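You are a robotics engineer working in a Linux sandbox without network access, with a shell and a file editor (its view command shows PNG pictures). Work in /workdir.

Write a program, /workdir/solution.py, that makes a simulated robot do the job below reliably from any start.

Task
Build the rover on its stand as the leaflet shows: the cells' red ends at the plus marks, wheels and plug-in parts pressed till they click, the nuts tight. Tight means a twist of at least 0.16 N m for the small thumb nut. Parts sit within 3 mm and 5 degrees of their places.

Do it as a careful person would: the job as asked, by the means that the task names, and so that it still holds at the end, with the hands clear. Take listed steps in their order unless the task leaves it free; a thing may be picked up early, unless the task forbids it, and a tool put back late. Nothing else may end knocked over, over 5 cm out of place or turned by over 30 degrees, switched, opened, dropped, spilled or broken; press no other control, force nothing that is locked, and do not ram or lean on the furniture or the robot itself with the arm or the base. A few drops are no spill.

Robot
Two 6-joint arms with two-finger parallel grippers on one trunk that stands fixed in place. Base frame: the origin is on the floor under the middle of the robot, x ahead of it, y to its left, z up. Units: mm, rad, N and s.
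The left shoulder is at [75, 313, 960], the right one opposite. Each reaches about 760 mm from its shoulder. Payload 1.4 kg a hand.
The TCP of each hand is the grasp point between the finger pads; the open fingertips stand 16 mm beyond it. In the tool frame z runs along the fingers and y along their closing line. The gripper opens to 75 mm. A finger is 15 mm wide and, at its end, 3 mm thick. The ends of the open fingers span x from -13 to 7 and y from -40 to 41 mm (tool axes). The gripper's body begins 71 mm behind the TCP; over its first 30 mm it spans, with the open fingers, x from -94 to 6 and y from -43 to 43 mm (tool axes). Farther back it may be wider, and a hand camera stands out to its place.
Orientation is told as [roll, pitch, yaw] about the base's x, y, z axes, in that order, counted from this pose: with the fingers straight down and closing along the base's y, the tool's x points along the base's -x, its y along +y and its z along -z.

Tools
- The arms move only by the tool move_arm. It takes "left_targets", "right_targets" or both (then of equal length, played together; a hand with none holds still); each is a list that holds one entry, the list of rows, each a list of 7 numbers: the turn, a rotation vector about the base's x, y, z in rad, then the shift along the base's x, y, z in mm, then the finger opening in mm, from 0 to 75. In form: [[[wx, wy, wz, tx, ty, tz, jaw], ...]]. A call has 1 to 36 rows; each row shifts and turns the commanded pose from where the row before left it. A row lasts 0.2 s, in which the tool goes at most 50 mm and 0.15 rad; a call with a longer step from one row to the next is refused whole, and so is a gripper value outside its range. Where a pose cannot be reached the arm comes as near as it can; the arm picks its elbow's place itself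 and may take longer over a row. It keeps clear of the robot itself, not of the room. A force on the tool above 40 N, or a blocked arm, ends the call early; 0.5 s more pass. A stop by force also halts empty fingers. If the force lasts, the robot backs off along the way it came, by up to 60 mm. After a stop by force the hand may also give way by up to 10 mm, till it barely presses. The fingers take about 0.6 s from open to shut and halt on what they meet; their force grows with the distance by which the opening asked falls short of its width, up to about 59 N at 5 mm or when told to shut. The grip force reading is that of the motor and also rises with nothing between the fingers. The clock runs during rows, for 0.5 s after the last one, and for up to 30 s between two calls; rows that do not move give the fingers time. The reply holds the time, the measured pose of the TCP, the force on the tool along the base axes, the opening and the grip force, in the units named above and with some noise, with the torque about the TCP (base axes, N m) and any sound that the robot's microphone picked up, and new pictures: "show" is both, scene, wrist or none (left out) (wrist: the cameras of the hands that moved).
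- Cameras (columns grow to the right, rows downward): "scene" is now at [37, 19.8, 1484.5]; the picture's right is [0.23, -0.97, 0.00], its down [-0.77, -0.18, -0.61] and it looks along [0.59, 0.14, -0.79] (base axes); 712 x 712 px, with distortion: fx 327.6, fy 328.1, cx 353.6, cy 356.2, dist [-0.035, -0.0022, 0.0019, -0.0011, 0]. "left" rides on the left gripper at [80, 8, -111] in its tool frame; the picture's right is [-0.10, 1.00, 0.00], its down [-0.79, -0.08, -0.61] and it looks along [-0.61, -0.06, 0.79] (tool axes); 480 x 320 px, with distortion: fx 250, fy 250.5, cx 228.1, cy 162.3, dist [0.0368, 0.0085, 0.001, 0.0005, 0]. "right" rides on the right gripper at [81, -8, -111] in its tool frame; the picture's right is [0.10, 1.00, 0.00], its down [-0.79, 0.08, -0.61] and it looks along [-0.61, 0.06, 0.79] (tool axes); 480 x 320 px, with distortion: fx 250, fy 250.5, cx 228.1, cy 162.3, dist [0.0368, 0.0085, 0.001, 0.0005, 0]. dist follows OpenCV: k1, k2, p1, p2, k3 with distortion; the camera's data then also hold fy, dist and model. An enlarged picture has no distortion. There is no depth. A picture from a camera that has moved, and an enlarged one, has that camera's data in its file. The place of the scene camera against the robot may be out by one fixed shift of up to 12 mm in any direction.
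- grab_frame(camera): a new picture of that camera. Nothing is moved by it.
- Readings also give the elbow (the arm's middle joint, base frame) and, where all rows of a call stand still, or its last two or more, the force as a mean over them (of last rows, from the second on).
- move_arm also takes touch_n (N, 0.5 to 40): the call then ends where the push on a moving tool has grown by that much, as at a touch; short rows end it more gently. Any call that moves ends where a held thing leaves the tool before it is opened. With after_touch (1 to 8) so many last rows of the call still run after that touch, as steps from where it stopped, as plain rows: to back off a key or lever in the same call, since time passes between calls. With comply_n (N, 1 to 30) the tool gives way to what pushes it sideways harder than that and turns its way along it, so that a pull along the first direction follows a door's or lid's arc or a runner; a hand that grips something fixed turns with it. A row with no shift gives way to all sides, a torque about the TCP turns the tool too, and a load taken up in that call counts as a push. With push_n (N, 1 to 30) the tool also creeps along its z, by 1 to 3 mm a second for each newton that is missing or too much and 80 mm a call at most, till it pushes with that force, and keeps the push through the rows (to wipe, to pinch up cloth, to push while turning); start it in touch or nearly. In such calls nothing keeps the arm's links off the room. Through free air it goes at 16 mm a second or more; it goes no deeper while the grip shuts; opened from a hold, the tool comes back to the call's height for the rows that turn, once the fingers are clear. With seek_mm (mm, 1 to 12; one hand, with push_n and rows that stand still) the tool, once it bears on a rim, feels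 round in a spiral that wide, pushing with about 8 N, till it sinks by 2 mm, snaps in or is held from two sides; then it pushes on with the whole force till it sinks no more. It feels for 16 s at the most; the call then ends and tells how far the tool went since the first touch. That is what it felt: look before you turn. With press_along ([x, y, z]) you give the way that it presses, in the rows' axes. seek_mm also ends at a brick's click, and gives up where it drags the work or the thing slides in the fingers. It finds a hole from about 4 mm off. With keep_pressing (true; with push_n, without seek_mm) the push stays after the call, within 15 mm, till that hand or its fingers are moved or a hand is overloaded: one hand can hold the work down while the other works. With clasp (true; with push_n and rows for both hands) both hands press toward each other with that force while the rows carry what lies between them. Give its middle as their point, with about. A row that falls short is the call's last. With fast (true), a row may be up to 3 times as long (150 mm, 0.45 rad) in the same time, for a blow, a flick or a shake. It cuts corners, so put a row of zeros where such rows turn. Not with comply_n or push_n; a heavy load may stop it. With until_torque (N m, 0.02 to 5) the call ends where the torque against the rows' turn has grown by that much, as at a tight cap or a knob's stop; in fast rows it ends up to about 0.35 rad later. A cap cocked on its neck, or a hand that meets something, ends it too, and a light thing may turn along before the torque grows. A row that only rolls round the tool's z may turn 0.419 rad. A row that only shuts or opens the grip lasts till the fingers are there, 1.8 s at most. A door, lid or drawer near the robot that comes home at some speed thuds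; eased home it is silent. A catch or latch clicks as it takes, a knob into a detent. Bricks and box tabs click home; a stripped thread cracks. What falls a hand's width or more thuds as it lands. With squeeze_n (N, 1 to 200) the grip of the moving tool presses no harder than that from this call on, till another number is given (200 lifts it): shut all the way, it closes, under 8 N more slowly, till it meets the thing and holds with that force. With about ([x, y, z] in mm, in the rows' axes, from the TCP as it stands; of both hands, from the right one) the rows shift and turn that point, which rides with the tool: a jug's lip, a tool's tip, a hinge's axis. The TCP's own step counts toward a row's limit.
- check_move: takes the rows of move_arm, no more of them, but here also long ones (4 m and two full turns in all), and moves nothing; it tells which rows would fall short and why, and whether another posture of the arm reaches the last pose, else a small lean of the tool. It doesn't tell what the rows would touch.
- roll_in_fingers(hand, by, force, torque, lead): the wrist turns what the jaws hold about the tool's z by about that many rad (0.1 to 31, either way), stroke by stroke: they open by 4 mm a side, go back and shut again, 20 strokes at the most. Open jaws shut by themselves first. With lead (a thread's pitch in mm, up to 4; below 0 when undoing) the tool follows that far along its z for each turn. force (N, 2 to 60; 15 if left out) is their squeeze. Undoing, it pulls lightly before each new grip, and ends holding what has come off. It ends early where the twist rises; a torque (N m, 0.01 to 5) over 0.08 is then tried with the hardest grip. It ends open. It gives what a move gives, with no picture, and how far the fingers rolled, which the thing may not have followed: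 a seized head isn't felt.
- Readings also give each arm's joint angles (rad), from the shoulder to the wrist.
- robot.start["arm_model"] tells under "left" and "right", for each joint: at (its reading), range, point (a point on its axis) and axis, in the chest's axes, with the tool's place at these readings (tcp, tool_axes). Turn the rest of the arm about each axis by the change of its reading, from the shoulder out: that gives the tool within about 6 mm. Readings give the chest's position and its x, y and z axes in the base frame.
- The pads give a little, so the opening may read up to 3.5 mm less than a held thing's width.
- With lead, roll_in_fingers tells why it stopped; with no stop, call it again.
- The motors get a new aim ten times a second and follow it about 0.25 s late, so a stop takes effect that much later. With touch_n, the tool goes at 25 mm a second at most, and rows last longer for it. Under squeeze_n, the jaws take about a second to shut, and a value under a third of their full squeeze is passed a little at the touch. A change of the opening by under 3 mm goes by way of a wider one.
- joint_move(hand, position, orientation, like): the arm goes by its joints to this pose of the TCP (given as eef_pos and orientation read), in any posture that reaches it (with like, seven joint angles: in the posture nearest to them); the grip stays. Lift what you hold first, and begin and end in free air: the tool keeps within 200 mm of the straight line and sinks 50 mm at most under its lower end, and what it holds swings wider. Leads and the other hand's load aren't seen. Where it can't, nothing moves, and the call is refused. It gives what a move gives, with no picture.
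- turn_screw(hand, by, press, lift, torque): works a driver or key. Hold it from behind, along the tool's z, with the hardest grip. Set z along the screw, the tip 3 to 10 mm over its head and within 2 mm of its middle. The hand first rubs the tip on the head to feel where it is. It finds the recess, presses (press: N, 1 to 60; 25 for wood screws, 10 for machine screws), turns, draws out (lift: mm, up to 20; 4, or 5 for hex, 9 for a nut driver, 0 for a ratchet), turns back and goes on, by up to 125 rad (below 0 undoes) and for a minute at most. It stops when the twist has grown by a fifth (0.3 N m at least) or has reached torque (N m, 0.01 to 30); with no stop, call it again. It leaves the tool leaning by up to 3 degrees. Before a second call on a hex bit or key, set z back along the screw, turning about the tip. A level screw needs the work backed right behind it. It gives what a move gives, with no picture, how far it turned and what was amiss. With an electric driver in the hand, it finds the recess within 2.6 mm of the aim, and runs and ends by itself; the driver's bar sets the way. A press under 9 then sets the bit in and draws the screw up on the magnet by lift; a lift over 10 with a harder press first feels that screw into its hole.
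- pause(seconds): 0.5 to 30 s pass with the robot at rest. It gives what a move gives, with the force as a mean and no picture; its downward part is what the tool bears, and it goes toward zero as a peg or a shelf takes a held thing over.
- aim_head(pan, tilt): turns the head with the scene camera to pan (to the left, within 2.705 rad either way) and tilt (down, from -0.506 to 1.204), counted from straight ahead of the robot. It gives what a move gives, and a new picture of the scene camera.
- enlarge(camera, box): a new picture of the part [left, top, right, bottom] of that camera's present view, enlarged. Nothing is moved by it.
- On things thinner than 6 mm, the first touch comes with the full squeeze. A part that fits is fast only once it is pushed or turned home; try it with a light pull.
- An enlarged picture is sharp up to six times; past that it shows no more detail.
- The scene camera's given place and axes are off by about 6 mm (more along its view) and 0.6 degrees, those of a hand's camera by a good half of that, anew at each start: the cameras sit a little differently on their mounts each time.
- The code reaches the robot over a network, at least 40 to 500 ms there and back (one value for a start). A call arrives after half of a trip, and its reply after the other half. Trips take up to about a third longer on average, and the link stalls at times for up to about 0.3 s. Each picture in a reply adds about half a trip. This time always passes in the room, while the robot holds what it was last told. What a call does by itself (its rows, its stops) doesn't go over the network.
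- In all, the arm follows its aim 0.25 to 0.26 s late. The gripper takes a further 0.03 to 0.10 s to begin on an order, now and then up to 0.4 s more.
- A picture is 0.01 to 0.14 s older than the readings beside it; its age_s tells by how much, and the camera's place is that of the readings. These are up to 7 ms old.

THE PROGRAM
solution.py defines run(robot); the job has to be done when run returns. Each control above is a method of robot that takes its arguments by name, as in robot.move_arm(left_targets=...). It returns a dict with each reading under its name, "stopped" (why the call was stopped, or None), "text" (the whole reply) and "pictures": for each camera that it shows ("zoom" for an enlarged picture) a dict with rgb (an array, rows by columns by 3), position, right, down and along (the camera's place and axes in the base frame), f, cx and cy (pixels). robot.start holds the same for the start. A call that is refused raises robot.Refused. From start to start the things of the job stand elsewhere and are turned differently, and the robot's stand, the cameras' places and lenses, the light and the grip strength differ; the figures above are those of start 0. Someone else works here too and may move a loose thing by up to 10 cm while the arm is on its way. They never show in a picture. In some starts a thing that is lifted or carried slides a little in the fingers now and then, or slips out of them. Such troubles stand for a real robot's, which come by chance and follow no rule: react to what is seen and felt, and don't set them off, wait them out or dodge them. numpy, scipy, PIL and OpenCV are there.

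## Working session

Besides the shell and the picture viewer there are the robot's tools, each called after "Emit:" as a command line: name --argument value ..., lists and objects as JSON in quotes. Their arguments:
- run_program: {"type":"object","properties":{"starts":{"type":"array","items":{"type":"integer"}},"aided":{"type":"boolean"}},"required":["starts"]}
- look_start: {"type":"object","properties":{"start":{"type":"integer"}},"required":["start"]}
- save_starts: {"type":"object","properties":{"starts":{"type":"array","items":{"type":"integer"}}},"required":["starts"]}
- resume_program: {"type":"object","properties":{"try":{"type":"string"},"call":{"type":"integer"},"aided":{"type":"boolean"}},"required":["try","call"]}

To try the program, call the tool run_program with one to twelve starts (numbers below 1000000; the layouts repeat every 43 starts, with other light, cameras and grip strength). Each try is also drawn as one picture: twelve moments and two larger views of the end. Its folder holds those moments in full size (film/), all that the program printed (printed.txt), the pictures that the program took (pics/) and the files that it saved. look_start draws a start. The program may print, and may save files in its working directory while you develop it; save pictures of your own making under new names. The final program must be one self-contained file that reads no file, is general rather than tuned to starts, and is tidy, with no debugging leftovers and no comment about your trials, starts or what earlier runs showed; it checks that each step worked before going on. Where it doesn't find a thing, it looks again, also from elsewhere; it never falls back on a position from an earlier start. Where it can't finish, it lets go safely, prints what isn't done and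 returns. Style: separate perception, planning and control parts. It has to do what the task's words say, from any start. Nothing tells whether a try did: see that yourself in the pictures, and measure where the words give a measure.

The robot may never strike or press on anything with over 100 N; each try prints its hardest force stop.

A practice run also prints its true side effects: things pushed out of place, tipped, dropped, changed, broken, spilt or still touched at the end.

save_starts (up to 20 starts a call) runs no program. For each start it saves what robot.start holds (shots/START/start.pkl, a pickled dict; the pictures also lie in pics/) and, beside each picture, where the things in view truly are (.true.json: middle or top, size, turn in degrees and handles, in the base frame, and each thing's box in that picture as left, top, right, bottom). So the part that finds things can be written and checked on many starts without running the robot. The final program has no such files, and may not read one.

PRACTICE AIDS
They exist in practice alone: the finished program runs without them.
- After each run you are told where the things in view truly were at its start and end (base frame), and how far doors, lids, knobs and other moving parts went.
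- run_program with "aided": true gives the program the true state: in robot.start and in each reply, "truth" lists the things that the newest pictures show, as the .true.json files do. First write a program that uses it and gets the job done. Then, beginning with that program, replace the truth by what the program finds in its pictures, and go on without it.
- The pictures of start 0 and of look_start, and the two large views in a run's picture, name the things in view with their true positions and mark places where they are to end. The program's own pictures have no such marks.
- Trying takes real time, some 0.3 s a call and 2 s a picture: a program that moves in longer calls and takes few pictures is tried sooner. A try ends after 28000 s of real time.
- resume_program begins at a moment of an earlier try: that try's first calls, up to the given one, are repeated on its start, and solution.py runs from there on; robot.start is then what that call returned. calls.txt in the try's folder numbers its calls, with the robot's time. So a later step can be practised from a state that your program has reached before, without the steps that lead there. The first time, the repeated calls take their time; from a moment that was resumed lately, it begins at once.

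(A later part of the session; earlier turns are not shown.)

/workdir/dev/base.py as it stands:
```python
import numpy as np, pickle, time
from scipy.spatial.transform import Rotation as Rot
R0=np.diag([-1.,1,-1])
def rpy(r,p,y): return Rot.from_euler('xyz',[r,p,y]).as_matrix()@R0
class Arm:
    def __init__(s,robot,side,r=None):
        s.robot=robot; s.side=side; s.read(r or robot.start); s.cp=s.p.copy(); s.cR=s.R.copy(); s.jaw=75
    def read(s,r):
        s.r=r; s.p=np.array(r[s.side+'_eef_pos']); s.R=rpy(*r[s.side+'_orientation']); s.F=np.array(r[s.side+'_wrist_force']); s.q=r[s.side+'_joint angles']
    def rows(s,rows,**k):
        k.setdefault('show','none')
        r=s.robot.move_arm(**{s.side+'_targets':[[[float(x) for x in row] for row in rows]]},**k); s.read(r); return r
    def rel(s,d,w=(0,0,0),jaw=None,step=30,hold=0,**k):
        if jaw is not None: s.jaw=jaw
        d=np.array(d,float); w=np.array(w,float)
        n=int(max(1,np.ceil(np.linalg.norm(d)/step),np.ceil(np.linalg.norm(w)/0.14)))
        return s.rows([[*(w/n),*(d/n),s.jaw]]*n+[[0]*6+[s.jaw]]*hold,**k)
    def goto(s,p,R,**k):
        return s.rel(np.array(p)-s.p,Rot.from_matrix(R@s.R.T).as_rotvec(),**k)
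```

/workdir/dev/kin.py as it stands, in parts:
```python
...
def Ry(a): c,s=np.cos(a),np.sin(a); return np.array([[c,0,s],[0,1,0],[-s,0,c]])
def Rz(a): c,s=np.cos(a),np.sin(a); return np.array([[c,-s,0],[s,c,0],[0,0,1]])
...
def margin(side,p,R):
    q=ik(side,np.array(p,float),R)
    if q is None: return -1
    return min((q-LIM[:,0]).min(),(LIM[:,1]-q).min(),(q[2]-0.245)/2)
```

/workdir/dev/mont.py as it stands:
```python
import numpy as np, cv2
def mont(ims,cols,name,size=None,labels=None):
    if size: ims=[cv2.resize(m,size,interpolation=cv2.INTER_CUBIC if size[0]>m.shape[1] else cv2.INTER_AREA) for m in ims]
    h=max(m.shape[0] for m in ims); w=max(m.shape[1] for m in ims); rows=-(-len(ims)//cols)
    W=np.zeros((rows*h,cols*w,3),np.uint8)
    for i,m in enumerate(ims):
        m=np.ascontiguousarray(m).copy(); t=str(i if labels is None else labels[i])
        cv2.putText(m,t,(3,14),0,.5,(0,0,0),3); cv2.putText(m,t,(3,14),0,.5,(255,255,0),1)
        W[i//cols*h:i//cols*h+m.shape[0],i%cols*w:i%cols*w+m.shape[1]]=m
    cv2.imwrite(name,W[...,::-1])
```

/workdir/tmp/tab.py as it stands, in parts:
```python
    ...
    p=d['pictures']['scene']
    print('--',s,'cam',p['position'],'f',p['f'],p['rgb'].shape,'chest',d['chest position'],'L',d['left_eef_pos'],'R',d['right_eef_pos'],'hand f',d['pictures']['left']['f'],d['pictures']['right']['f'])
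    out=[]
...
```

View /workdir/tmp/a.png

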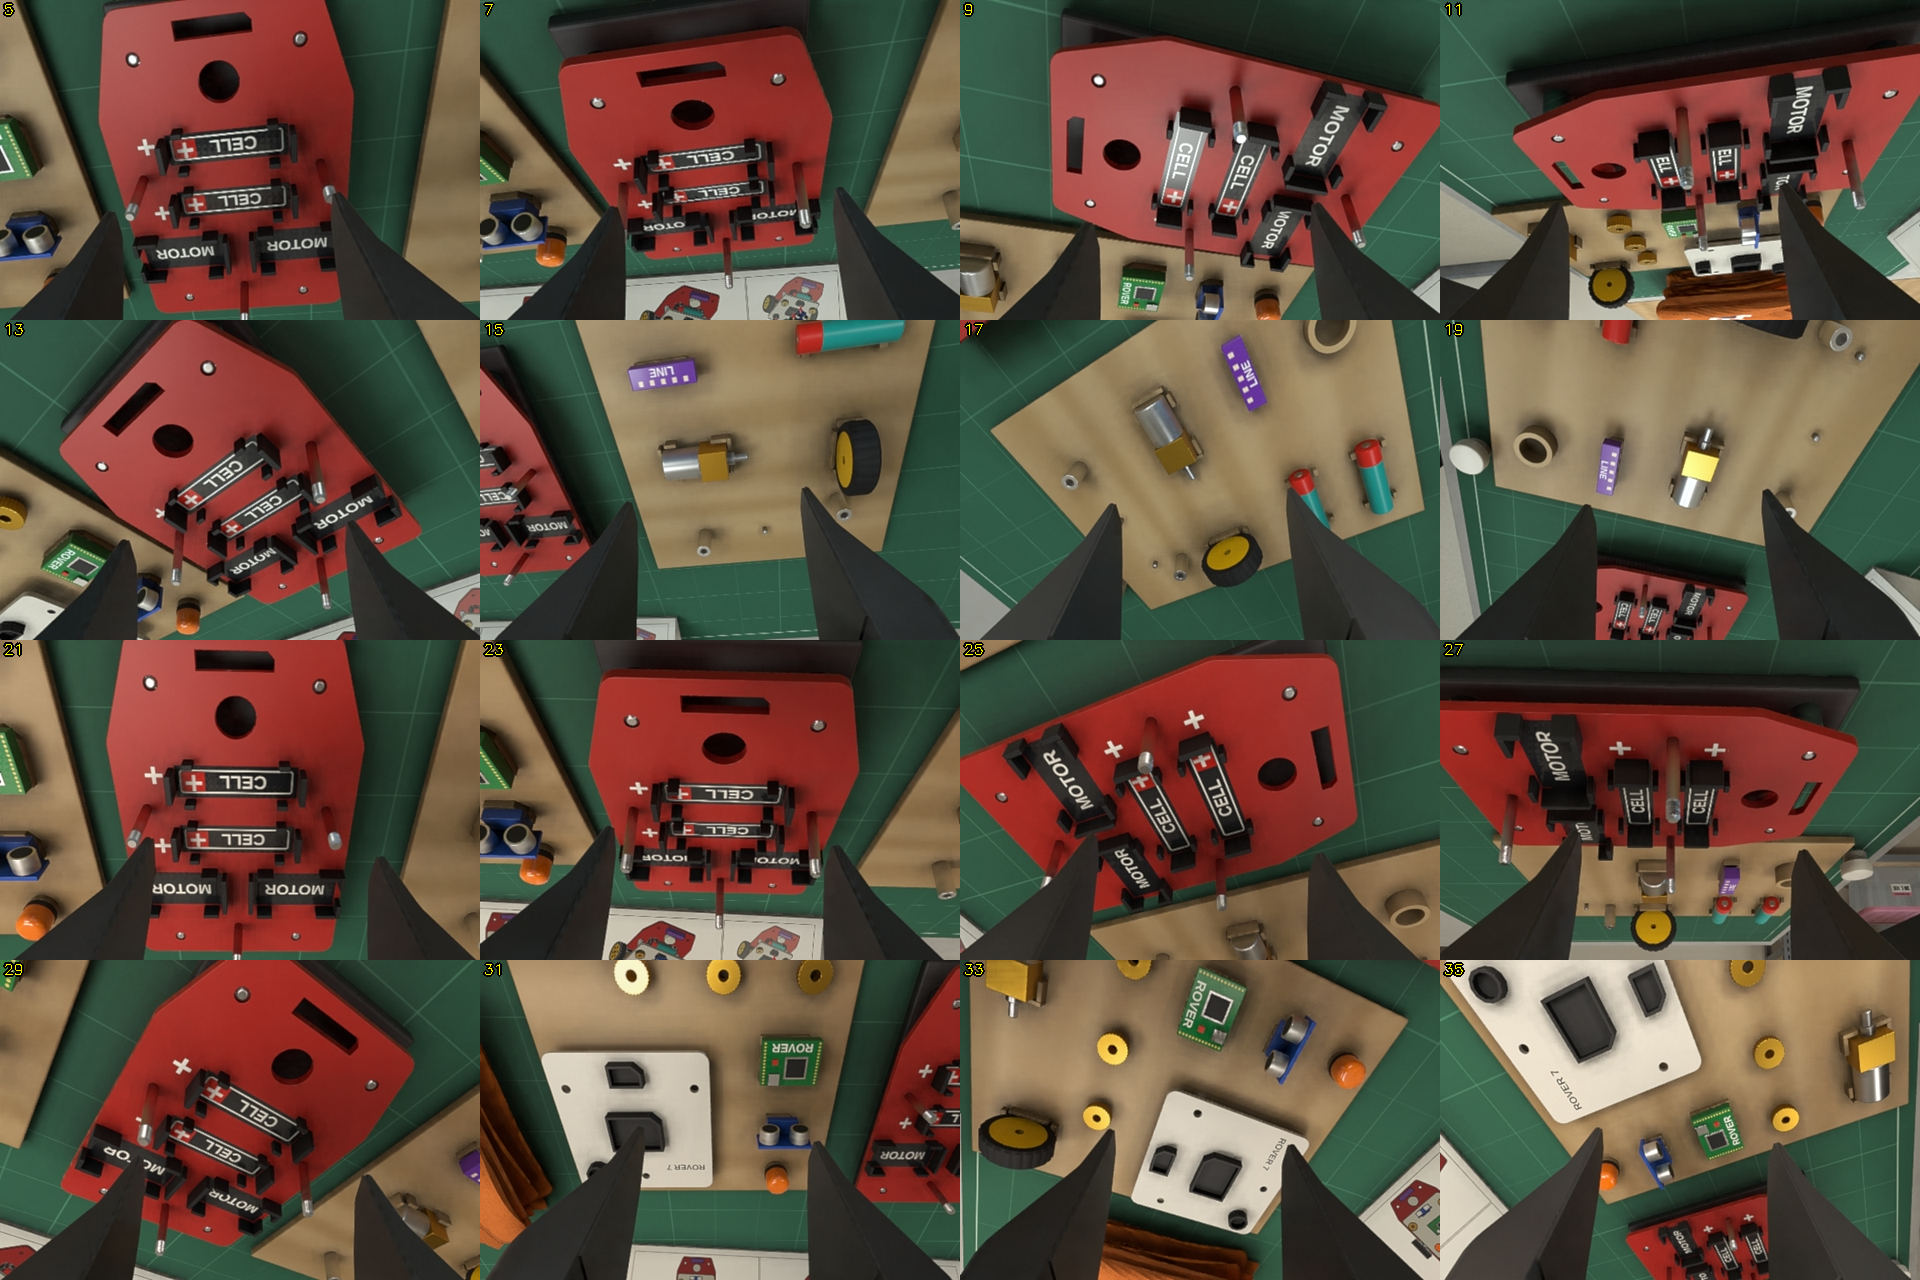

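```bash
cd /workdir; cat > dev/rect.py <<'EOF'
import numpy as np, cv2
def proj(p,X):
    d=np.asarray(X,float)-p['position']; z=d@p['along']
    return np.stack([p['cx']+p['f']*(d@p['right'])/z,p['cy']+p['f']*(d@p['down'])/z],-1)
def rect(p,c,z,hx,hy,s,yaw=0,grid=10):
    """top view: up = +x, left = +y"""
    v,u=np.mgrid[0:int(2*hx*s),0:int(2*hy*s)]
    x=hx-v/s; y=hy-u/s; co,si=np.cos(yaw),np.sin(yaw)
    X=np.stack([c[0]+co*x-si*y,c[1]+si*x+co*y,np.full(x.shape,z)],-1)
    m=proj(p,X).astype(np.float32); im=cv2.remap(p['rgb'],m[...,0],m[...,1],cv2.INTER_CUBIC)
    o=im.copy()
    for k in range(-300,301,grid):
        cv2.line(o,(0,int((hx-k)*s)),(im.shape[1],int((hx-k)*s)),(255,255,255),1); cv2.line(o,(int((hy-k)*s),0),(int((hy-k)*s),im.shape[0]),(255,255,255),1)
    im=cv2.addWeighted(im,.8,o,.2,0)
    for k in range(-300,301,2*grid):
        cv2.putText(im,str(k),(0,int((hx-k)*s)+4),0,.4,(255,255,0)); cv2.putText(im,str(k),(int((hy-k)*s)-10,12),0,.4,(255,255,0))
    return im
EOF
python3 - <<'EOF'
import sys,pickle; sys.path.insert(0,'dev')
from mont import *; from rect import *
log=pickle.load(open('runs/004_start3/log.pkl','rb'))
a=rect(log[1][1],(402,-12),775,125,90,5)
cv2.imwrite('tmp/a.png',a[...,::-1])
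EOF
```

```text
(no output)
```

View /workdir/tmp/a.png

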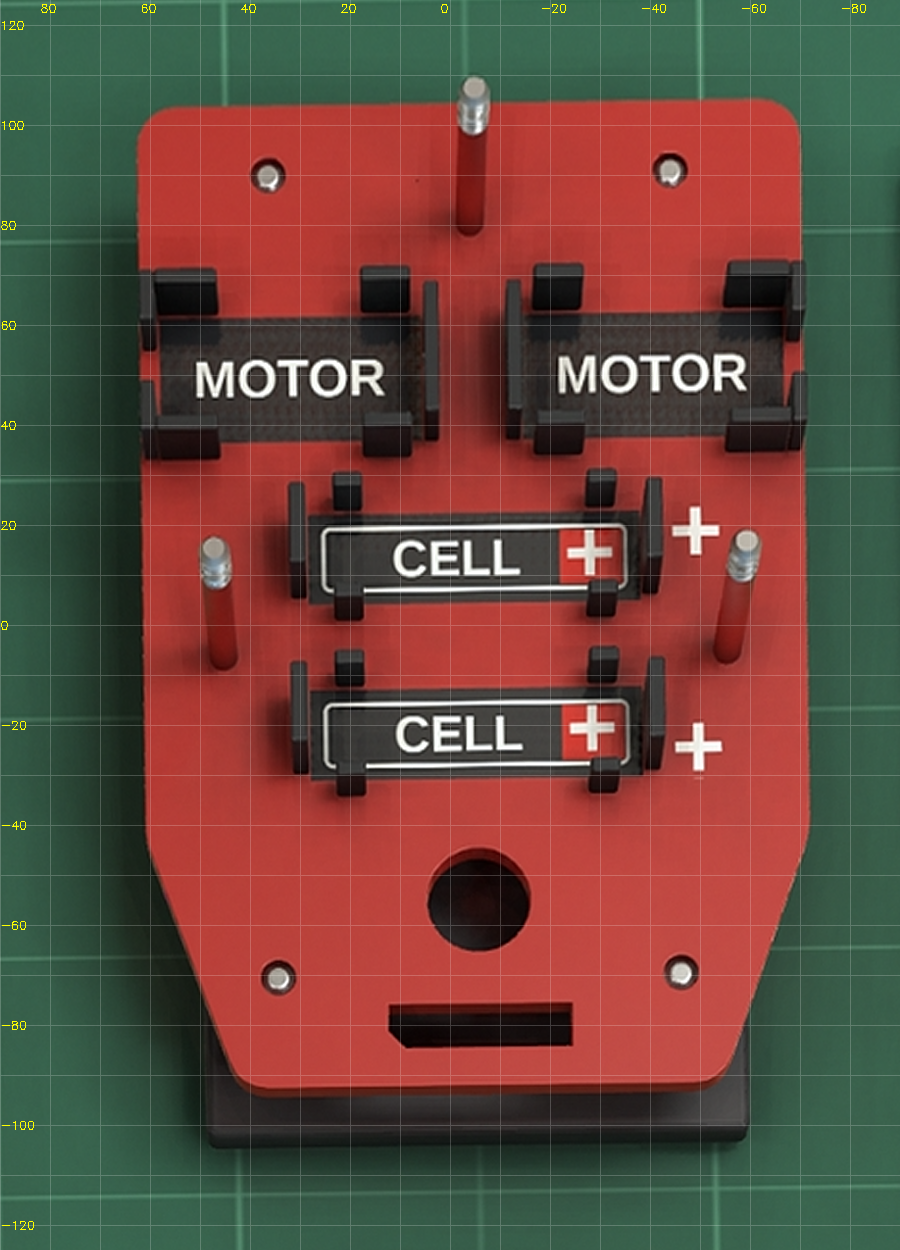

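```bash
cd /workdir; mkdir -p src; cat > src/a_geometry.py <<'EOF'
import cv2
import numpy as np
from scipy.spatial import ConvexHull
from scipy.spatial.transform import Rotation


# ======================================================================
# Geometry: rigid poses and bodies made of convex solids (mm, rad)
# ======================================================================

def unit(v):
    v = np.asarray(v, float)
    return v / np.maximum(np.linalg.norm(v, axis=-1, keepdims=True), 1e-12)


def turn(vector):
    return Rotation.from_rotvec(np.array(vector, float)).as_matrix()


def turn_of(matrix):
    return Rotation.from_matrix(np.array(matrix[:3, :3])).as_rotvec()


def rot_x(a):
    c, s = np.cos(a), np.sin(a)
    return np.array([[1, 0, 0], [0, c, -s], [0, s, c]])


def rot_y(a):
    c, s = np.cos(a), np.sin(a)
    return np.array([[c, 0, s], [0, 1, 0], [-s, 0, c]])


def rot_z(a):
    c, s = np.cos(a), np.sin(a)
    return np.array([[c, -s, 0], [s, c, 0], [0, 0, 1]])


def pose(place=(0, 0, 0), axes=None):
    T = np.eye(4)
    T[:3, 3] = place
    if axes is not None:
        T[:3, :3] = axes
    return T


def inverse(T):
    return pose(-T[:3, :3].T @ T[:3, 3], T[:3, :3].T)


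def apply(T, points):
    return np.asarray(points, float) @ T[:3, :3].T + T[:3, 3]


def nudged(T, step):
    """T turned about its own origin by step[:3] and shifted by step[3:], in the parent's axes."""
    return pose(T[:3, 3] + step[3:], turn(step[:3]) @ T[:3, :3])


def shifted(T, shift):
    return pose(T[:3, 3] + shift, T[:3, :3])


def difference(A, B):
    """The step that nudges pose B into pose A."""
    return np.r_[turn_of(A[:3, :3] @ B[:3, :3].T), A[:3, 3] - B[:3, 3]]


def heading(T):
    return np.arctan2(T[1, 0] - T[0, 1], T[0, 0] + T[1, 1])


def length(v):
    return float(np.linalg.norm(v))


class Solid:
    """The convex hull of some points. A plain solid hides things but offers no edges of its own."""

    def __init__(self, points, colour, plain=False, shiny=False):
        self.points = np.asarray(points, float)
        self.colour, self.plain, self.shiny = colour, plain, shiny

    def at(self, place=(0, 0, 0), axes=None):
        return Solid(apply(pose(place, axes), self.points), self.colour, self.plain, self.shiny)


def prism(outline, z0, z1, colour, **kind):
    return Solid([(x, y, z) for z in (z0, z1) for x, y in outline], colour, **kind)


def box(x0, x1, y0, y1, z0, z1, colour, **kind):
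    return prism([(x0, y0), (x1, y0), (x1, y1), (x0, y1)], z0, z1, colour, **kind)


def lathe(profile, colour, sides=24, **kind):
    """A solid of revolution about z from (radius, z) pairs."""
    a = np.arange(sides) * 2 * np.pi / sides
    mean = 2 / (1 + np.cos(np.pi / sides))
    return Solid(np.vstack([np.c_[r * mean * np.cos(a), r * mean * np.sin(a), np.full(sides, z)]
                            for r, z in profile]), colour, **kind)


def cylinder(r, z0, z1, colour, sides=24, **kind):
    return lathe([(r, z0), (r, z1)], colour, sides, **kind)


def rounded(corners, radius, steps=5):
    """An anticlockwise outline with its corners rounded."""
    corners, points = np.asarray(corners, float), []
    for i, c in enumerate(corners):
        a, b = unit(c - corners[i - 1]), unit(corners[(i + 1) % len(corners)] - c)
        bend = np.arccos(a @ b)
        middle = c + unit(b - a) * radius / np.cos(bend / 2)
        angles = np.arctan2(-a[0], a[1]) + np.linspace(0, bend, steps)
        points += list(middle + radius * np.c_[np.cos(angles), np.sin(angles)])
    return points


class Shape:
    """Solids compiled into flat arrays of corners, faces and edges."""

    def __init__(self, solids):
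        self.solids = solids
        planes, edges, sides, owner, self.face_ranges, self.point_ranges = [], [], [], [], [], []
        n_points = n_faces = 0
        for k, solid in enumerate(solids):
            hull = ConvexHull(solid.points)
            _, first, face = np.unique(np.round(hull.equations, 5) + 0.0, axis=0,
                                       return_index=True, return_inverse=True)
            face = face.ravel()
            for corner in range(3):
                other = face[hull.neighbors[:, corner]]
                keep = (face < other) & (not solid.plain)
                edges.append(np.delete(hull.simplices, corner, axis=1)[keep] + n_points)
                sides.append(np.c_[face, other][keep] + n_faces)
            planes.append(hull.equations[first])
            owner += [k] * len(first)
            self.face_ranges.append((n_faces, n_faces + len(first)))
            self.point_ranges.append((n_points, n_points + len(solid.points)))
            n_points += len(solid.points)
            n_faces += len(first)
        self.points = np.vstack([s.points for s in solids])
        self.planes, self.edges, self.sides = np.vstack(planes), np.vstack(edges), np.vstack(sides)
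        self.owner = np.array(owner)
        self.colours = np.array([s.colour or (np.nan,) * 3 for s in solids], float)[self.owner]
        self.shiny = np.array([s.shiny for s in solids])[self.owner]
        normals = self.planes[:, :3]
        self.sharp = np.sum(normals[self.sides[:, 0]] * normals[self.sides[:, 1]], axis=1) < 0.6
EOF
python3 - <<'EOF'
import sys,pickle; sys.path.insert(0,'dev')
from mont import *; from rect import *
log=pickle.load(open('runs/004_start3/log.pkl','rb'))
a=rect(log[2][1],(395,210),750,150,125,3.6)
b=rect(log[3][1],(370,-240),750,150,130,3.6)
cv2.imwrite('tmp/a.png',np.hstack([a,b])[...,::-1])
EOF
```

```text
(no output)
```

View /workdir/tmp/a.png

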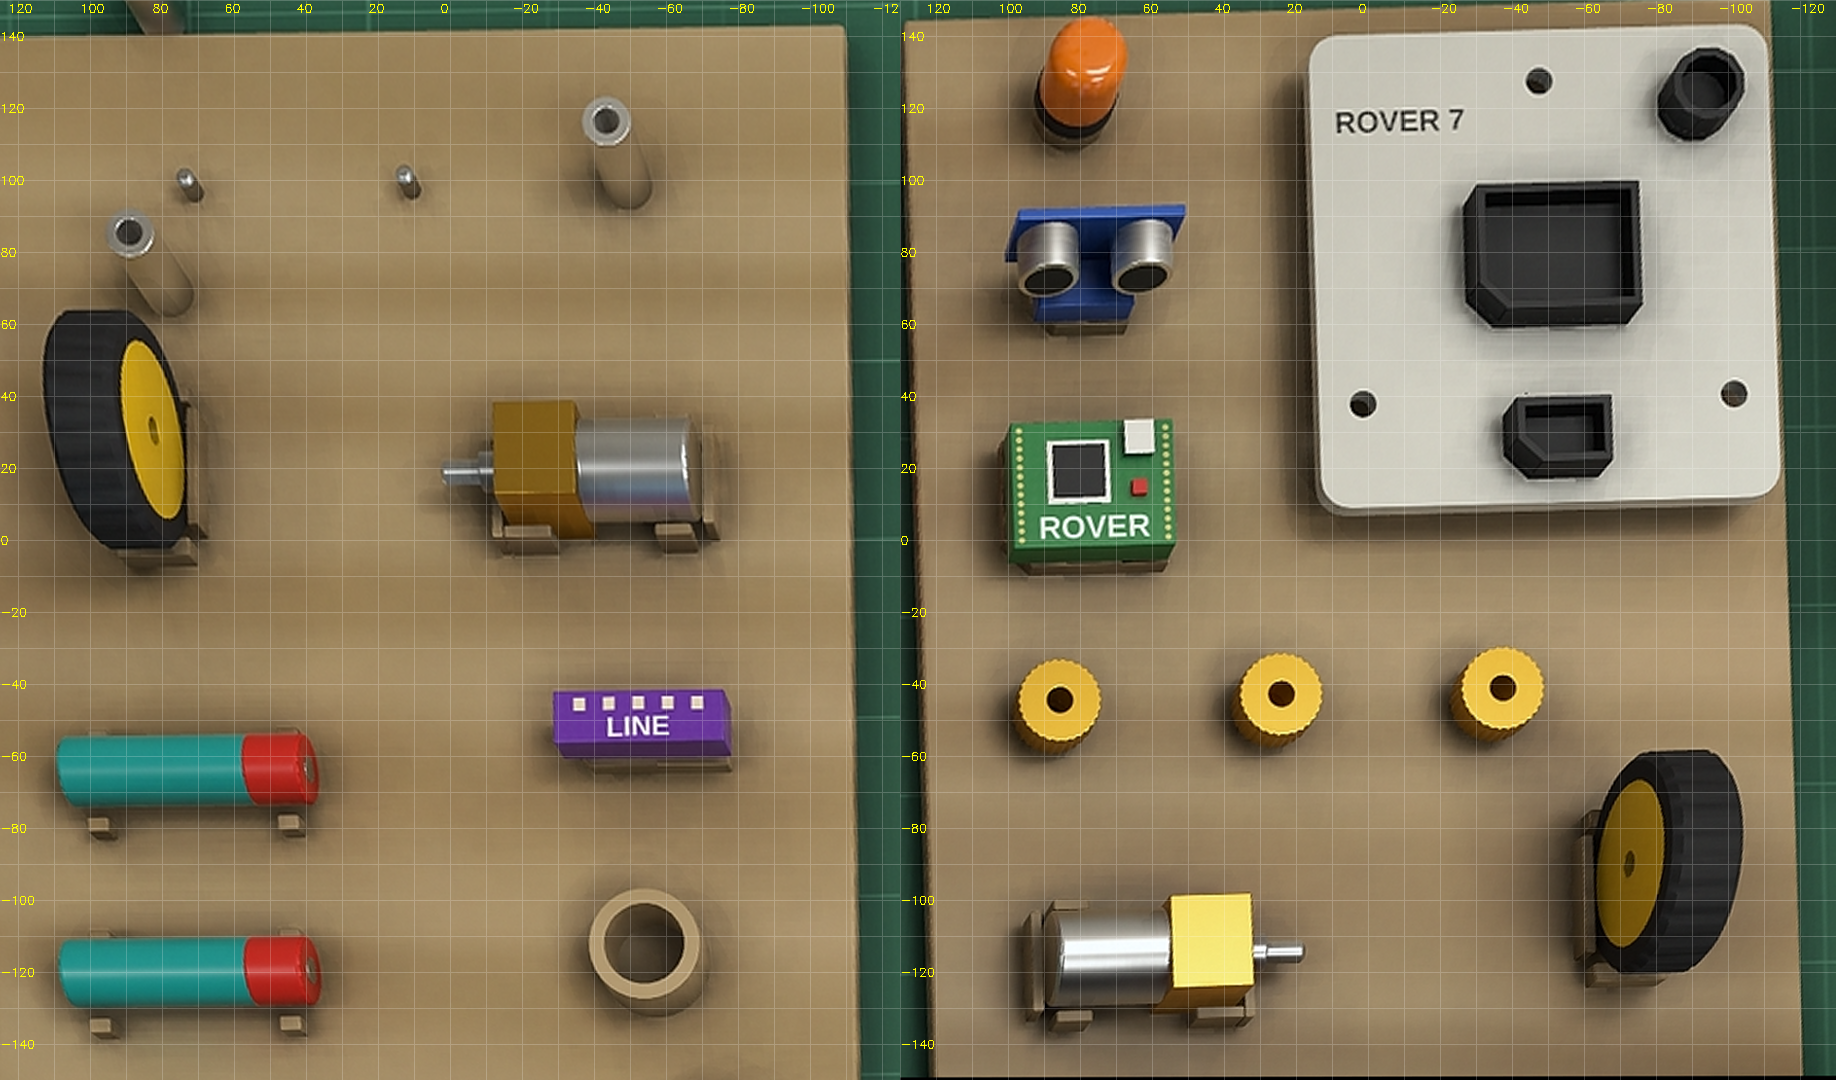

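```bash
cd /workdir; cat > src/c_vision.py <<'EOF'
from a_geometry import *


# ======================================================================
# Perception: fitting the edges of known shapes to pictures
# ======================================================================

class View:
    """An undistorted picture with the place that the robot reports for its camera."""

    def __init__(self, picture):
        rgb = np.ascontiguousarray(picture["rgb"])
        self.f, self.centre = picture["f"], np.array([picture["cx"], picture["cy"]], float)
        if "dist" in picture:
            lens = np.array([[self.f, 0, picture["cx"]], [0, picture["fy"], picture["cy"]], [0, 0, 1]])
            ideal = lens.copy()
            ideal[1, 1] = self.f
            rgb = cv2.undistort(rgb, lens, np.asarray(picture["dist"], float), None, ideal)
        self.image = rgb.astype(np.float32)
        self.size = np.array(rgb.shape[1::-1])
        u, _, v = np.linalg.svd(np.c_[picture["right"], picture["down"], picture["along"]])
        self.reported = pose(picture["position"], u @ v)
        self.blurs = {}

    def pixels(self, points):
        return self.f * points[..., :2] / np.maximum(points[..., 2:], 1.0) + self.centre

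    def rays(self, pixels):
        flat = (np.asarray(pixels, float) - self.centre) / self.f
        return np.concatenate([flat, np.ones(flat.shape[:-1] + (1,))], axis=-1)

    def holds(self, pixels, margin=0):
        return np.all((pixels >= margin) & (pixels <= self.size - 1 - margin), axis=-1)

    def colours(self, pixels, blur=0.0):
        """The picture's colours at an array of pixels of shape (rows, columns, 2)."""
        if blur not in self.blurs:
            self.blurs[blur] = cv2.GaussianBlur(self.image, (0, 0), blur) if blur else self.image
        return cv2.remap(self.blurs[blur], pixels.astype(np.float32), None, cv2.INTER_LINEAR,
                         borderMode=cv2.BORDER_REPLICATE)


class Body:
    """A shape at a pose: in the world, or in the camera's frame if it rides with the camera.

    spread is the covariance of (turn, shift) in which a fit may move it; None keeps it fixed.
    A body with weight 0 only hides others. Bodies with a leader move along with that one.
    """

    def __init__(self, shape, at, spread=None, riding=False, weight=1.0, leader=None):
        self.shape, self.pose, self.spread = shape, at, spread
        self.riding, self.weight, self.leader = riding, weight, leader
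        self.support, self.count, self.doubt = 0.0, 0, spread

    def seen_from(self, camera):
        return self.pose if self.riding else inverse(camera) @ self.pose


def spread(turns, shifts, axes=None):
    """A covariance of (turn, shift) from deviations in degrees and mm along the given axes."""
    deviation = np.r_[np.radians(np.broadcast_to(turns, 3)), np.broadcast_to(shifts, 3)]
    frame = np.kron(np.eye(2), np.eye(3) if axes is None else axes[:3, :3])
    return frame @ np.diag(np.maximum(deviation, 1e-5) ** 2) @ frame.T


def cast(view, camera, bodies, pixels):
    """For each pixel: the depth, colour and body of the first surface that its ray meets."""
    rays = view.rays(pixels)
    depth = np.full(len(rays), np.inf)
    colour = np.full((len(rays), 3), np.nan)
    shiny, which = np.zeros(len(rays), bool), np.full(len(rays), -1)
    up = camera[2, :3]
    for index, body in enumerate(bodies):
        shape, T = body.shape, body.seen_from(camera)
        points = apply(T, shape.points)
        corners = view.pixels(points)
        starts = [a for a, _ in shape.point_ranges]
        low, high = np.minimum.reduceat(corners, starts), np.maximum.reduceat(corners, starts)
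        behind = np.minimum.reduceat(points[:, 2], starts) < 1
        low[behind], high[behind] = -np.inf, np.inf
        normals = shape.planes[:, :3] @ T[:3, :3].T
        offsets = normals @ T[:3, 3] - shape.planes[:, 3]
        shaded = shape.colours * (0.62 + 0.38 * np.clip(normals @ up, -0.3, 1))[:, None]
        for k in np.flatnonzero(np.all((high >= 0) & (low <= view.size), axis=1)):
            near = np.flatnonzero((pixels[:, 0] >= low[k, 0]) & (pixels[:, 0] <= high[k, 0])
                                  & (pixels[:, 1] >= low[k, 1]) & (pixels[:, 1] <= high[k, 1]))
            if not len(near):
                continue
            a, b = shape.face_ranges[k]
            slope = rays[near] @ normals[a:b].T + 1e-12
            reach = offsets[a:b] / slope
            entry = np.where(slope < 0, reach, -np.inf)
            face = entry.argmax(axis=1)
            entry = entry[np.arange(len(near)), face]
            hit = (entry < np.where(slope > 0, reach, np.inf).min(axis=1)) & (entry > 0) & (entry < depth[near])
            near, face = near[hit], face[hit] + a
            depth[near], colour[near], shiny[near], which[near] = entry[hit], shaded[face], shape.shiny[face], index
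    return depth, colour, shiny, which


class Outline:
    """Points on the visible edges of some bodies, with the colours expected on both sides."""

    def __init__(self, view, camera, bodies, step, side):
        found = [self.on_edges(view, camera, body, i, step) for i, body in enumerate(bodies) if body.weight]
        self.body, self.ends, self.share, self.local, self.pixel, self.normal, depth = map(np.concatenate, zip(*found))
        offset = self.normal * side
        met, colour, shiny, _ = cast(view, camera, bodies,
                                     np.vstack([self.pixel, self.pixel - offset, self.pixel + offset]))
        met, colour, shiny = met.reshape(3, -1), colour.reshape(3, -1, 3), shiny.reshape(3, -1)
        self.before, self.after, self.shiny = colour[1], colour[2], shiny[1] | shiny[2]
        contrast = np.linalg.norm(self.after - self.before, axis=1) / np.linalg.norm(self.after + self.before + 30, axis=1)
        self.keep((met[0] > depth - 0.2) & (np.nan_to_num(contrast) > 0.09))

    def keep(self, chosen):
        for name, values in vars(self).items():
            setattr(self, name, values[chosen])

    @staticmethod
    def on_edges(view, camera, body, index, step):
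        shape, T = body.shape, body.seen_from(camera)
        points = apply(T, shape.points)
        front = (shape.planes[:, :3] @ inverse(T)[:3, 3] + shape.planes[:, 3] > 0)[shape.sides]
        ends = shape.edges[(front[:, 0] != front[:, 1]) | (front[:, 0] & shape.sharp)]
        ends = ends[points[ends, 2].min(axis=1) > 15]
        corners = view.pixels(points)[ends]
        inside = np.all((corners.max(axis=1) > 0) & (corners.min(axis=1) < view.size), axis=1)
        ends, corners = ends[inside], corners[inside]
        along = corners[:, 1] - corners[:, 0]
        lengths = np.minimum(np.linalg.norm(along, axis=1), 2000)
        total = np.cumsum(lengths)
        marks = np.arange(step / 2, total[-1] if len(total) else 0, step)
        edge = np.searchsorted(total, marks)
        share = 1 - (total[edge] - marks) / lengths[edge]
        local = shape.points[ends[edge, 0]] * (1 - share[:, None]) + shape.points[ends[edge, 1]] * share[:, None]
        seen = apply(T, local)
        pixel = view.pixels(seen)
        good = view.holds(pixel, 3)
        normal = unit(along[edge] @ [[0, 1], [-1, 0]])
        return [v[good] for v in (np.full(len(edge), index), ends[edge], share, local, pixel, normal, seen[:, 2])]

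    def light(self, view):
        """Scale the expected colours to the picture's brightness and cast."""
        seen = view.colours(np.stack([self.pixel - 3 * self.normal, self.pixel + 3 * self.normal]), 1.0)
        gain = (seen.mean(axis=(0, 1)) + 5) / (np.mean(self.before + self.after, axis=0) / 2 + 5)
        gain = np.clip(gain / gain.mean(), 0.9, 1.1) * gain.mean()
        self.before, self.after = self.before * gain, self.after * gain

    def likeness(self, before, after):
        """From 0 to 1: how well colour steps, an array for each point, match the expected ones."""
        wanted = (self.after - self.before)[:, None]
        step = after - before
        size = np.linalg.norm(step, axis=2) + 1e-3
        agreement = np.sum(step * unit(wanted), axis=2) / size
        agreement = np.where(self.shiny[:, None], np.maximum(agreement, 0.75), np.maximum(agreement, 0))
        strength = size / (size + 0.25 * np.linalg.norm(wanted, axis=2) + 3)
        miss = 0
        for seen, expected in ((before, self.before), (after, self.after)):
            ratio = np.log((seen + 20) / (expected[:, None] + 20))
            level = ratio.mean(axis=2, keepdims=True)
            miss = miss + np.sum((ratio - level) ** 2, axis=2) / 0.3 + level[..., 0] ** 2 / 1.2
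        return agreement ** 2 * strength / (1 + miss * np.where(self.shiny, 0.3, 1.0)[:, None])

    def search(self, view, reach, blur):
        """For each point the three likeliest edges along its normal: their offsets and likeness."""
        pace = blur / 2 if blur > 1 else 0.5
        n = int(np.ceil(reach / pace)) + 4
        offsets = np.arange(-n, n + 1) * pace
        line = self.pixel[:, None] + offsets[:, None] * self.normal[:, None]
        tangent = (self.normal @ [[0, 1], [-1, 0]])[:, None] * max(1.2, blur)
        profile = sum(view.colours(line + k * tangent, blur) for k in (-1, 0, 1)) / 3
        slope = np.linalg.norm(profile[:, 4:-2] - profile[:, 2:-4], axis=2)
        left, middle, right = slope[:, :-2], slope[:, 1:-1], slope[:, 2:]
        peak = (middle > left) & (middle >= right) & view.holds(line[:, 4:-4], 2)
        score = self.likeness(profile[:, 1:-7], profile[:, 7:-1]) * peak
        place = offsets[4:-4] + pace * np.where(peak, 0.5 * (left - right) / np.minimum(left - 2 * middle + right, -1e-6), 0)
        best = np.argsort(-score, axis=1)[:, :3]
        return np.take_along_axis(place, best, 1), np.take_along_axis(score, best, 1)

    def best_shift(self, view, reach, chosen=slice(None)):
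        """The shift in pixels that lays the chosen points best on the picture's edges."""
        pace = max(1.5, reach / 14)
        grid = np.arange(-reach, reach + 0.1, pace)
        shifts = np.stack(np.meshgrid(grid, grid), axis=-1).reshape(-1, 2)
        shifts = shifts[np.linalg.norm(shifts, axis=1) <= reach * 1.1]
        part = object.__new__(Outline)
        vars(part).update(vars(self))
        part.keep(chosen)
        part.keep(slice(None, None, 1 + len(part.pixel) // 250))
        if not len(part.pixel):
            return np.zeros(2)
        at, across = part.pixel[:, None] + shifts, part.normal[:, None] * max(1.5, pace * 0.8)
        blur = round(pace * 0.5, 1)
        score = part.likeness(view.colours(at - across, blur), view.colours(at + across, blur)).mean(axis=0)
        return shifts[np.argmax(score * (1 - 0.1 * np.sum(shifts ** 2, axis=1) / reach ** 2))]


def cross_matrices(v):
    zero = np.zeros(len(v))
    return np.stack([zero, -v[:, 2], v[:, 1], v[:, 2], zero, -v[:, 0], -v[:, 1], v[:, 0], zero], axis=1).reshape(-1, 3, 3)


class Fit:
    """Moves a camera and the loose bodies before it until their edges lie on those of the views."""

    EDGE_NOISE = 0.8

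    def __init__(self, views, camera, camera_spread, bodies):
        self.views, self.bodies = views, bodies
        self.eye = Body(None, camera, camera_spread)
        self.free = [b for b in [self.eye] + bodies if b.spread is not None]
        self.priors = [(b.pose, np.linalg.inv(b.spread)) for b in self.free]
        self.outlines = []

    @property
    def camera(self):
        return self.eye.pose

    def slide(self, reach, body=None):
        """Coarse search: turn the camera, or shift one body, to the best place within reach pixels."""
        view = self.views[0]
        outline = Outline(view, self.camera, self.bodies, 6, 2)
        moving = [i for i, b in enumerate(self.bodies) if (body in (b, b.leader) if body else not b.riding)]
        if len(outline.pixel) < 5:
            return self
        outline.light(view)
        du, dv = outline.best_shift(view, reach, np.isin(outline.body, moving)) / view.f
        if body is None:
            self.eye.pose = self.camera @ pose(axes=turn([dv, -du, 0]))
        else:
            shift = np.array([du, dv, 0]) * body.seen_from(self.camera)[2, 3]
            self.move(body, np.r_[0, 0, 0, shift if body.riding else self.camera[:3, :3] @ shift])
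        return self

    def move(self, body, step):
        change = nudged(body.pose, step) @ inverse(body.pose)
        for other in [self.eye] + self.bodies:
            if body in (other, other.leader):
                other.pose = change @ other.pose

    def refine(self, reaches=(12, 6, 3, 2)):
        for reach in reaches:
            blur = 2.0 if reach > 10 else 1.2 if reach > 5 else 0.6
            self.outlines = []
            for view in self.views:
                outline = Outline(view, self.camera, self.bodies, 5 if reach < 5 else 8, 1 + blur)
                if len(outline.pixel) >= 5:
                    outline.light(view)
                    outline.offsets, outline.scores = outline.search(view, reach + 1, blur)
                    self.outlines.append((view, outline))
            if not self.outlines:
                break
            for scale in np.geomspace(reach * 0.7, max(reach * 0.2, 0.7), 4):
                self.descend(scale)
        self.judge()
        return self

    def residuals(self, view, outline, scale):
        """For each point: how far it lies from its edge, its weight, and its place before the camera."""
        frames = np.array([b.seen_from(self.camera) for b in self.bodies])[outline.body]
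        seen = np.einsum("nij,nj->ni", frames[:, :3, :3], outline.local) + frames[:, :3, 3]
        moved = np.sum((view.pixels(seen) - outline.pixel) * outline.normal, axis=1)
        gaps = outline.offsets - moved[:, None]
        weights = outline.scores / (1 + (gaps / scale) ** 2) ** 2
        best = weights.argmax(axis=1)[:, None]
        return np.take_along_axis(gaps, best, 1)[:, 0], np.take_along_axis(weights, best, 1)[:, 0], seen

    def descend(self, scale):
        size = 6 * len(self.free)
        matrix, vector = np.zeros((size, size)), np.zeros(size)
        for view, outline in self.outlines:
            gap, weight, seen = self.residuals(view, outline, scale)
            weight = weight * np.array([b.weight for b in self.bodies])[outline.body] / max(self.EDGE_NOISE, scale) ** 2
            slope = np.c_[outline.normal, -np.sum(outline.normal * seen[:, :2], axis=1) / seen[:, 2]] * view.f / seen[:, 2:]
            world, world_slope = apply(self.camera, seen), slope @ self.camera[:3, :3].T
            jacobian = np.zeros((len(gap), size))
            for k, free in enumerate(self.free):
                if free is self.eye:
                    moves, sign = [not b.riding for b in self.bodies], -1
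                else:
                    moves, sign = [free in (b, b.leader) for b in self.bodies], 1
                rows = np.array(moves)[outline.body]
                point, g = (seen[rows], slope[rows]) if free.riding else (world[rows], world_slope[rows])
                jacobian[rows, 6 * k:6 * k + 6] = sign * np.c_[np.cross(point - free.pose[:3, 3], g), g]
            matrix += jacobian.T @ (jacobian * weight[:, None])
            vector += jacobian.T @ (gap * weight)
        for k, (free, (expected, firmness)) in enumerate(zip(self.free, self.priors)):
            block = slice(6 * k, 6 * k + 6)
            matrix[block, block] += firmness
            vector[block] += firmness @ difference(expected, free.pose)
        doubt = np.linalg.inv(matrix)
        step = doubt @ vector
        for k, free in enumerate(self.free):
            block = slice(6 * k, 6 * k + 6)
            self.move(free, step[block])
            free.doubt = doubt[block, block]

    def judge(self):
        """Tell each body how many edge points it showed and what share of them the pictures bear out."""
        owners, hits = [np.zeros(0, int)], [np.zeros(0, bool)]
        for view, outline in self.outlines:
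            gap, weight, _ = self.residuals(view, outline, 2.0)
            owners.append(outline.body)
            hits.append((np.abs(gap) < 1.2 + view.f / 1500) & (weight > 0.1))
        owners, hits = np.concatenate(owners), np.concatenate(hits)
        for index, body in enumerate(self.bodies):
            own = hits[owners == index]
            body.count, body.support = len(own), own.sum() / (len(own) + 2)
        fixed = hits[~np.array([b.riding for b in self.bodies], bool)[owners]]
        self.eye.count, self.eye.support = len(fixed), fixed.sum() / (len(fixed) + 2)
EOF
python3 - <<'EOF'
import sys,pickle; sys.path.insert(0,'dev')
from mont import *; from rect import *
log=pickle.load(open('runs/004_start3/log.pkl','rb'))
a=rect(log[2][1],(395,210),750,170,150,3.6)
b=rect(log[3][1],(370,-240),750,170,150,3.6)
c=rect(log[1][1],(402,-12),775,125,90,5)
def col(im,x,y): return im[y-3:y+4,x-3:x+4].mean((0,1)).round()
print('red',col(c,400,200),col(c,250,880),'label',col(c,350,335),'clip top',col(c,185,278),'white',col(c,695,531),'mat',col(c,60,600),'line',col(c,60,960),'stand',col(c,450,1120),'hole',col(c,480,910),'tip',col(c,475,90))
a=rect(log[2][1],(395,210),750,150,125,3.6)
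b=rect(log[3][1],(370,-240),750,150,130,3.6); c=np.hstack([a,b])
for n,x,y in [('wood',400,650),('wood',1400,850),('teal',150,755),('redcell',270,755),('purple',700,730),('gearL',535,440),('gearR',1210,940),('tyre',80,380),('hub',150,400),('nut',1035,690),('deck',1400,250),('sock',1550,260),('green',1050,495),('blue',1100,214),('orange',1100,50),('ring',622,120),('shole',606,120),('cup',597,940),('motor',640,480)]: print(n,col(c,x,y),end='; ')
mont([log[2][1]['rgb'],log[3][1]['rgb']],2,'tmp/a.png')
EOF
```

```text
red [179.  64.  58.] [186.  69.  63.] label [65. 59. 57.] clip top [63. 63. 62.] white [236. 234. 227.] mat [43. 74. 57.] line [58. 96. 75.] stand [47. 41. 41.] hole [34. 14. 13.] tip [166. 159. 148.]
wood [163. 141. 103.]; wood [156. 133.  99.]; teal [ 40. 146. 139.]; redcell [195.  54.  46.]; purple [109.  59. 159.]; gearL [126.  93.  25.]; gearR [246. 231. 118.]; tyre [41. 40. 40.]; hub [185. 145.  23.]; nut [222. 176.  57.]; deck [202. 199. 187.]; sock [61. 61. 60.]; green [196. 204. 190.]; blue [ 70. 101. 174.]; orange [225. 119.  42.]; ring [148. 144. 134.]; shole [58. 55. 48.]; cup [178. 155. 116.]; motor [106. 115. 120.]; 
```

```bash
cd /workdir; cat > solution.py <<'EOF'
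import sys,os,time; sys.path.insert(0,'/workdir/dev')
from base import *
from kin import *
from rect import proj
T={3:[(415,165,762),(254,-188,762),(472,277,764),(281,270,759),(232,122,753),(345,145,760),(419,280,778),(272,-313,778),(325,-217,756),(381,-167,760),(439,-166,767),(485,-165,762),(440,-270,769)],
   4:[(279,222,755),(267,-430,751)],6:[(492,121,752)],7:[(400,-400,755)]}
def run(robot):
    s=int(os.getcwd().split('start')[-1])
    L=Arm(robot,'left'); R=Arm(robot,'right'); log=[]
    park={'left':[230,480,1020],'right':[230,-480,1020]}
    for A in (L,R): A.goto(park[A.side],rpy(0,0,0),step=45)
    r=robot.aim_head(pan=0,tilt=1.0); p=r['pictures']['scene']; log.append(('scene',p,r.get('truth'),None))
    if s==7:
        im=p['rgb'].astype(float); m=(im[...,2]>1.5*im[...,0])&(im[...,2]>1.3*im[...,1])&(im[...,2]>60); v,u=np.nonzero(m); u,v=np.median(u),np.median(v)
        ray=p['along']+(u-p['cx'])/p['f']*p['right']+(v-p['cy'])/p['f']*p['down']; T[7]=[p['position']+ray*(755-p['position'][2])/ray[2]]
    def zoom(cam,p,X,half,tag,A=None):
        u,v=proj(p,X); z=(X-p['position'])@p['along']; h=half*p['f']/z; hw=h*(1 if cam=='scene' else 1.5)
        H,W=p['rgb'].shape[:2]
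        u=np.clip(u,hw,W-hw); v=np.clip(v,h,H-h)
        r=robot.enlarge(camera=cam,box=[int(u-hw),int(v-h),int(u+hw),int(v+h)])
        log.append((tag,r['pictures']['zoom'],X,None if A is None else (A.side,A.q,A.p,A.R)))
    for A,sg in ((L,1),(R,-1)):
        for yaw,tilt in [(0,.55),(1.57,.55),(-1.57,.55),(0.7,-.3)]:
          for tgt in T[s]:
            tgt=np.array(tgt,float)
            if tgt[1]*sg<0: continue
            for extra in np.arange(0,.8,.05):
                rad=np.arctan2(tgt[1]-sg*300,tgt[0]-60)
                Rt=Rz(rad)@Ry(-extra)@Rz(-rad)@Rz(yaw)@Ry(-tilt)@R0
                P=tgt-Rt@[-65,0,70]
                P[2]=max(P[2],860)
                if margin(A.side,P,Rt)>0.06: break
            else: continue
            A.goto(P,Rt,step=45); A.rel([0,0,0])
            r=robot.grab_frame(camera=A.side); q=r['pictures'][A.side]
            log.append(('wide',q,tgt,(A.side,A.q,A.p,A.R)))
            zoom(A.side,q,tgt,45,'hand',A)
        A.rel([0,0,40]); A.goto(park[A.side],rpy(0,0,0),step=45)
    pickle.dump(log,open('log.pkl','wb'))
EOF
```

```text
(no output)
```

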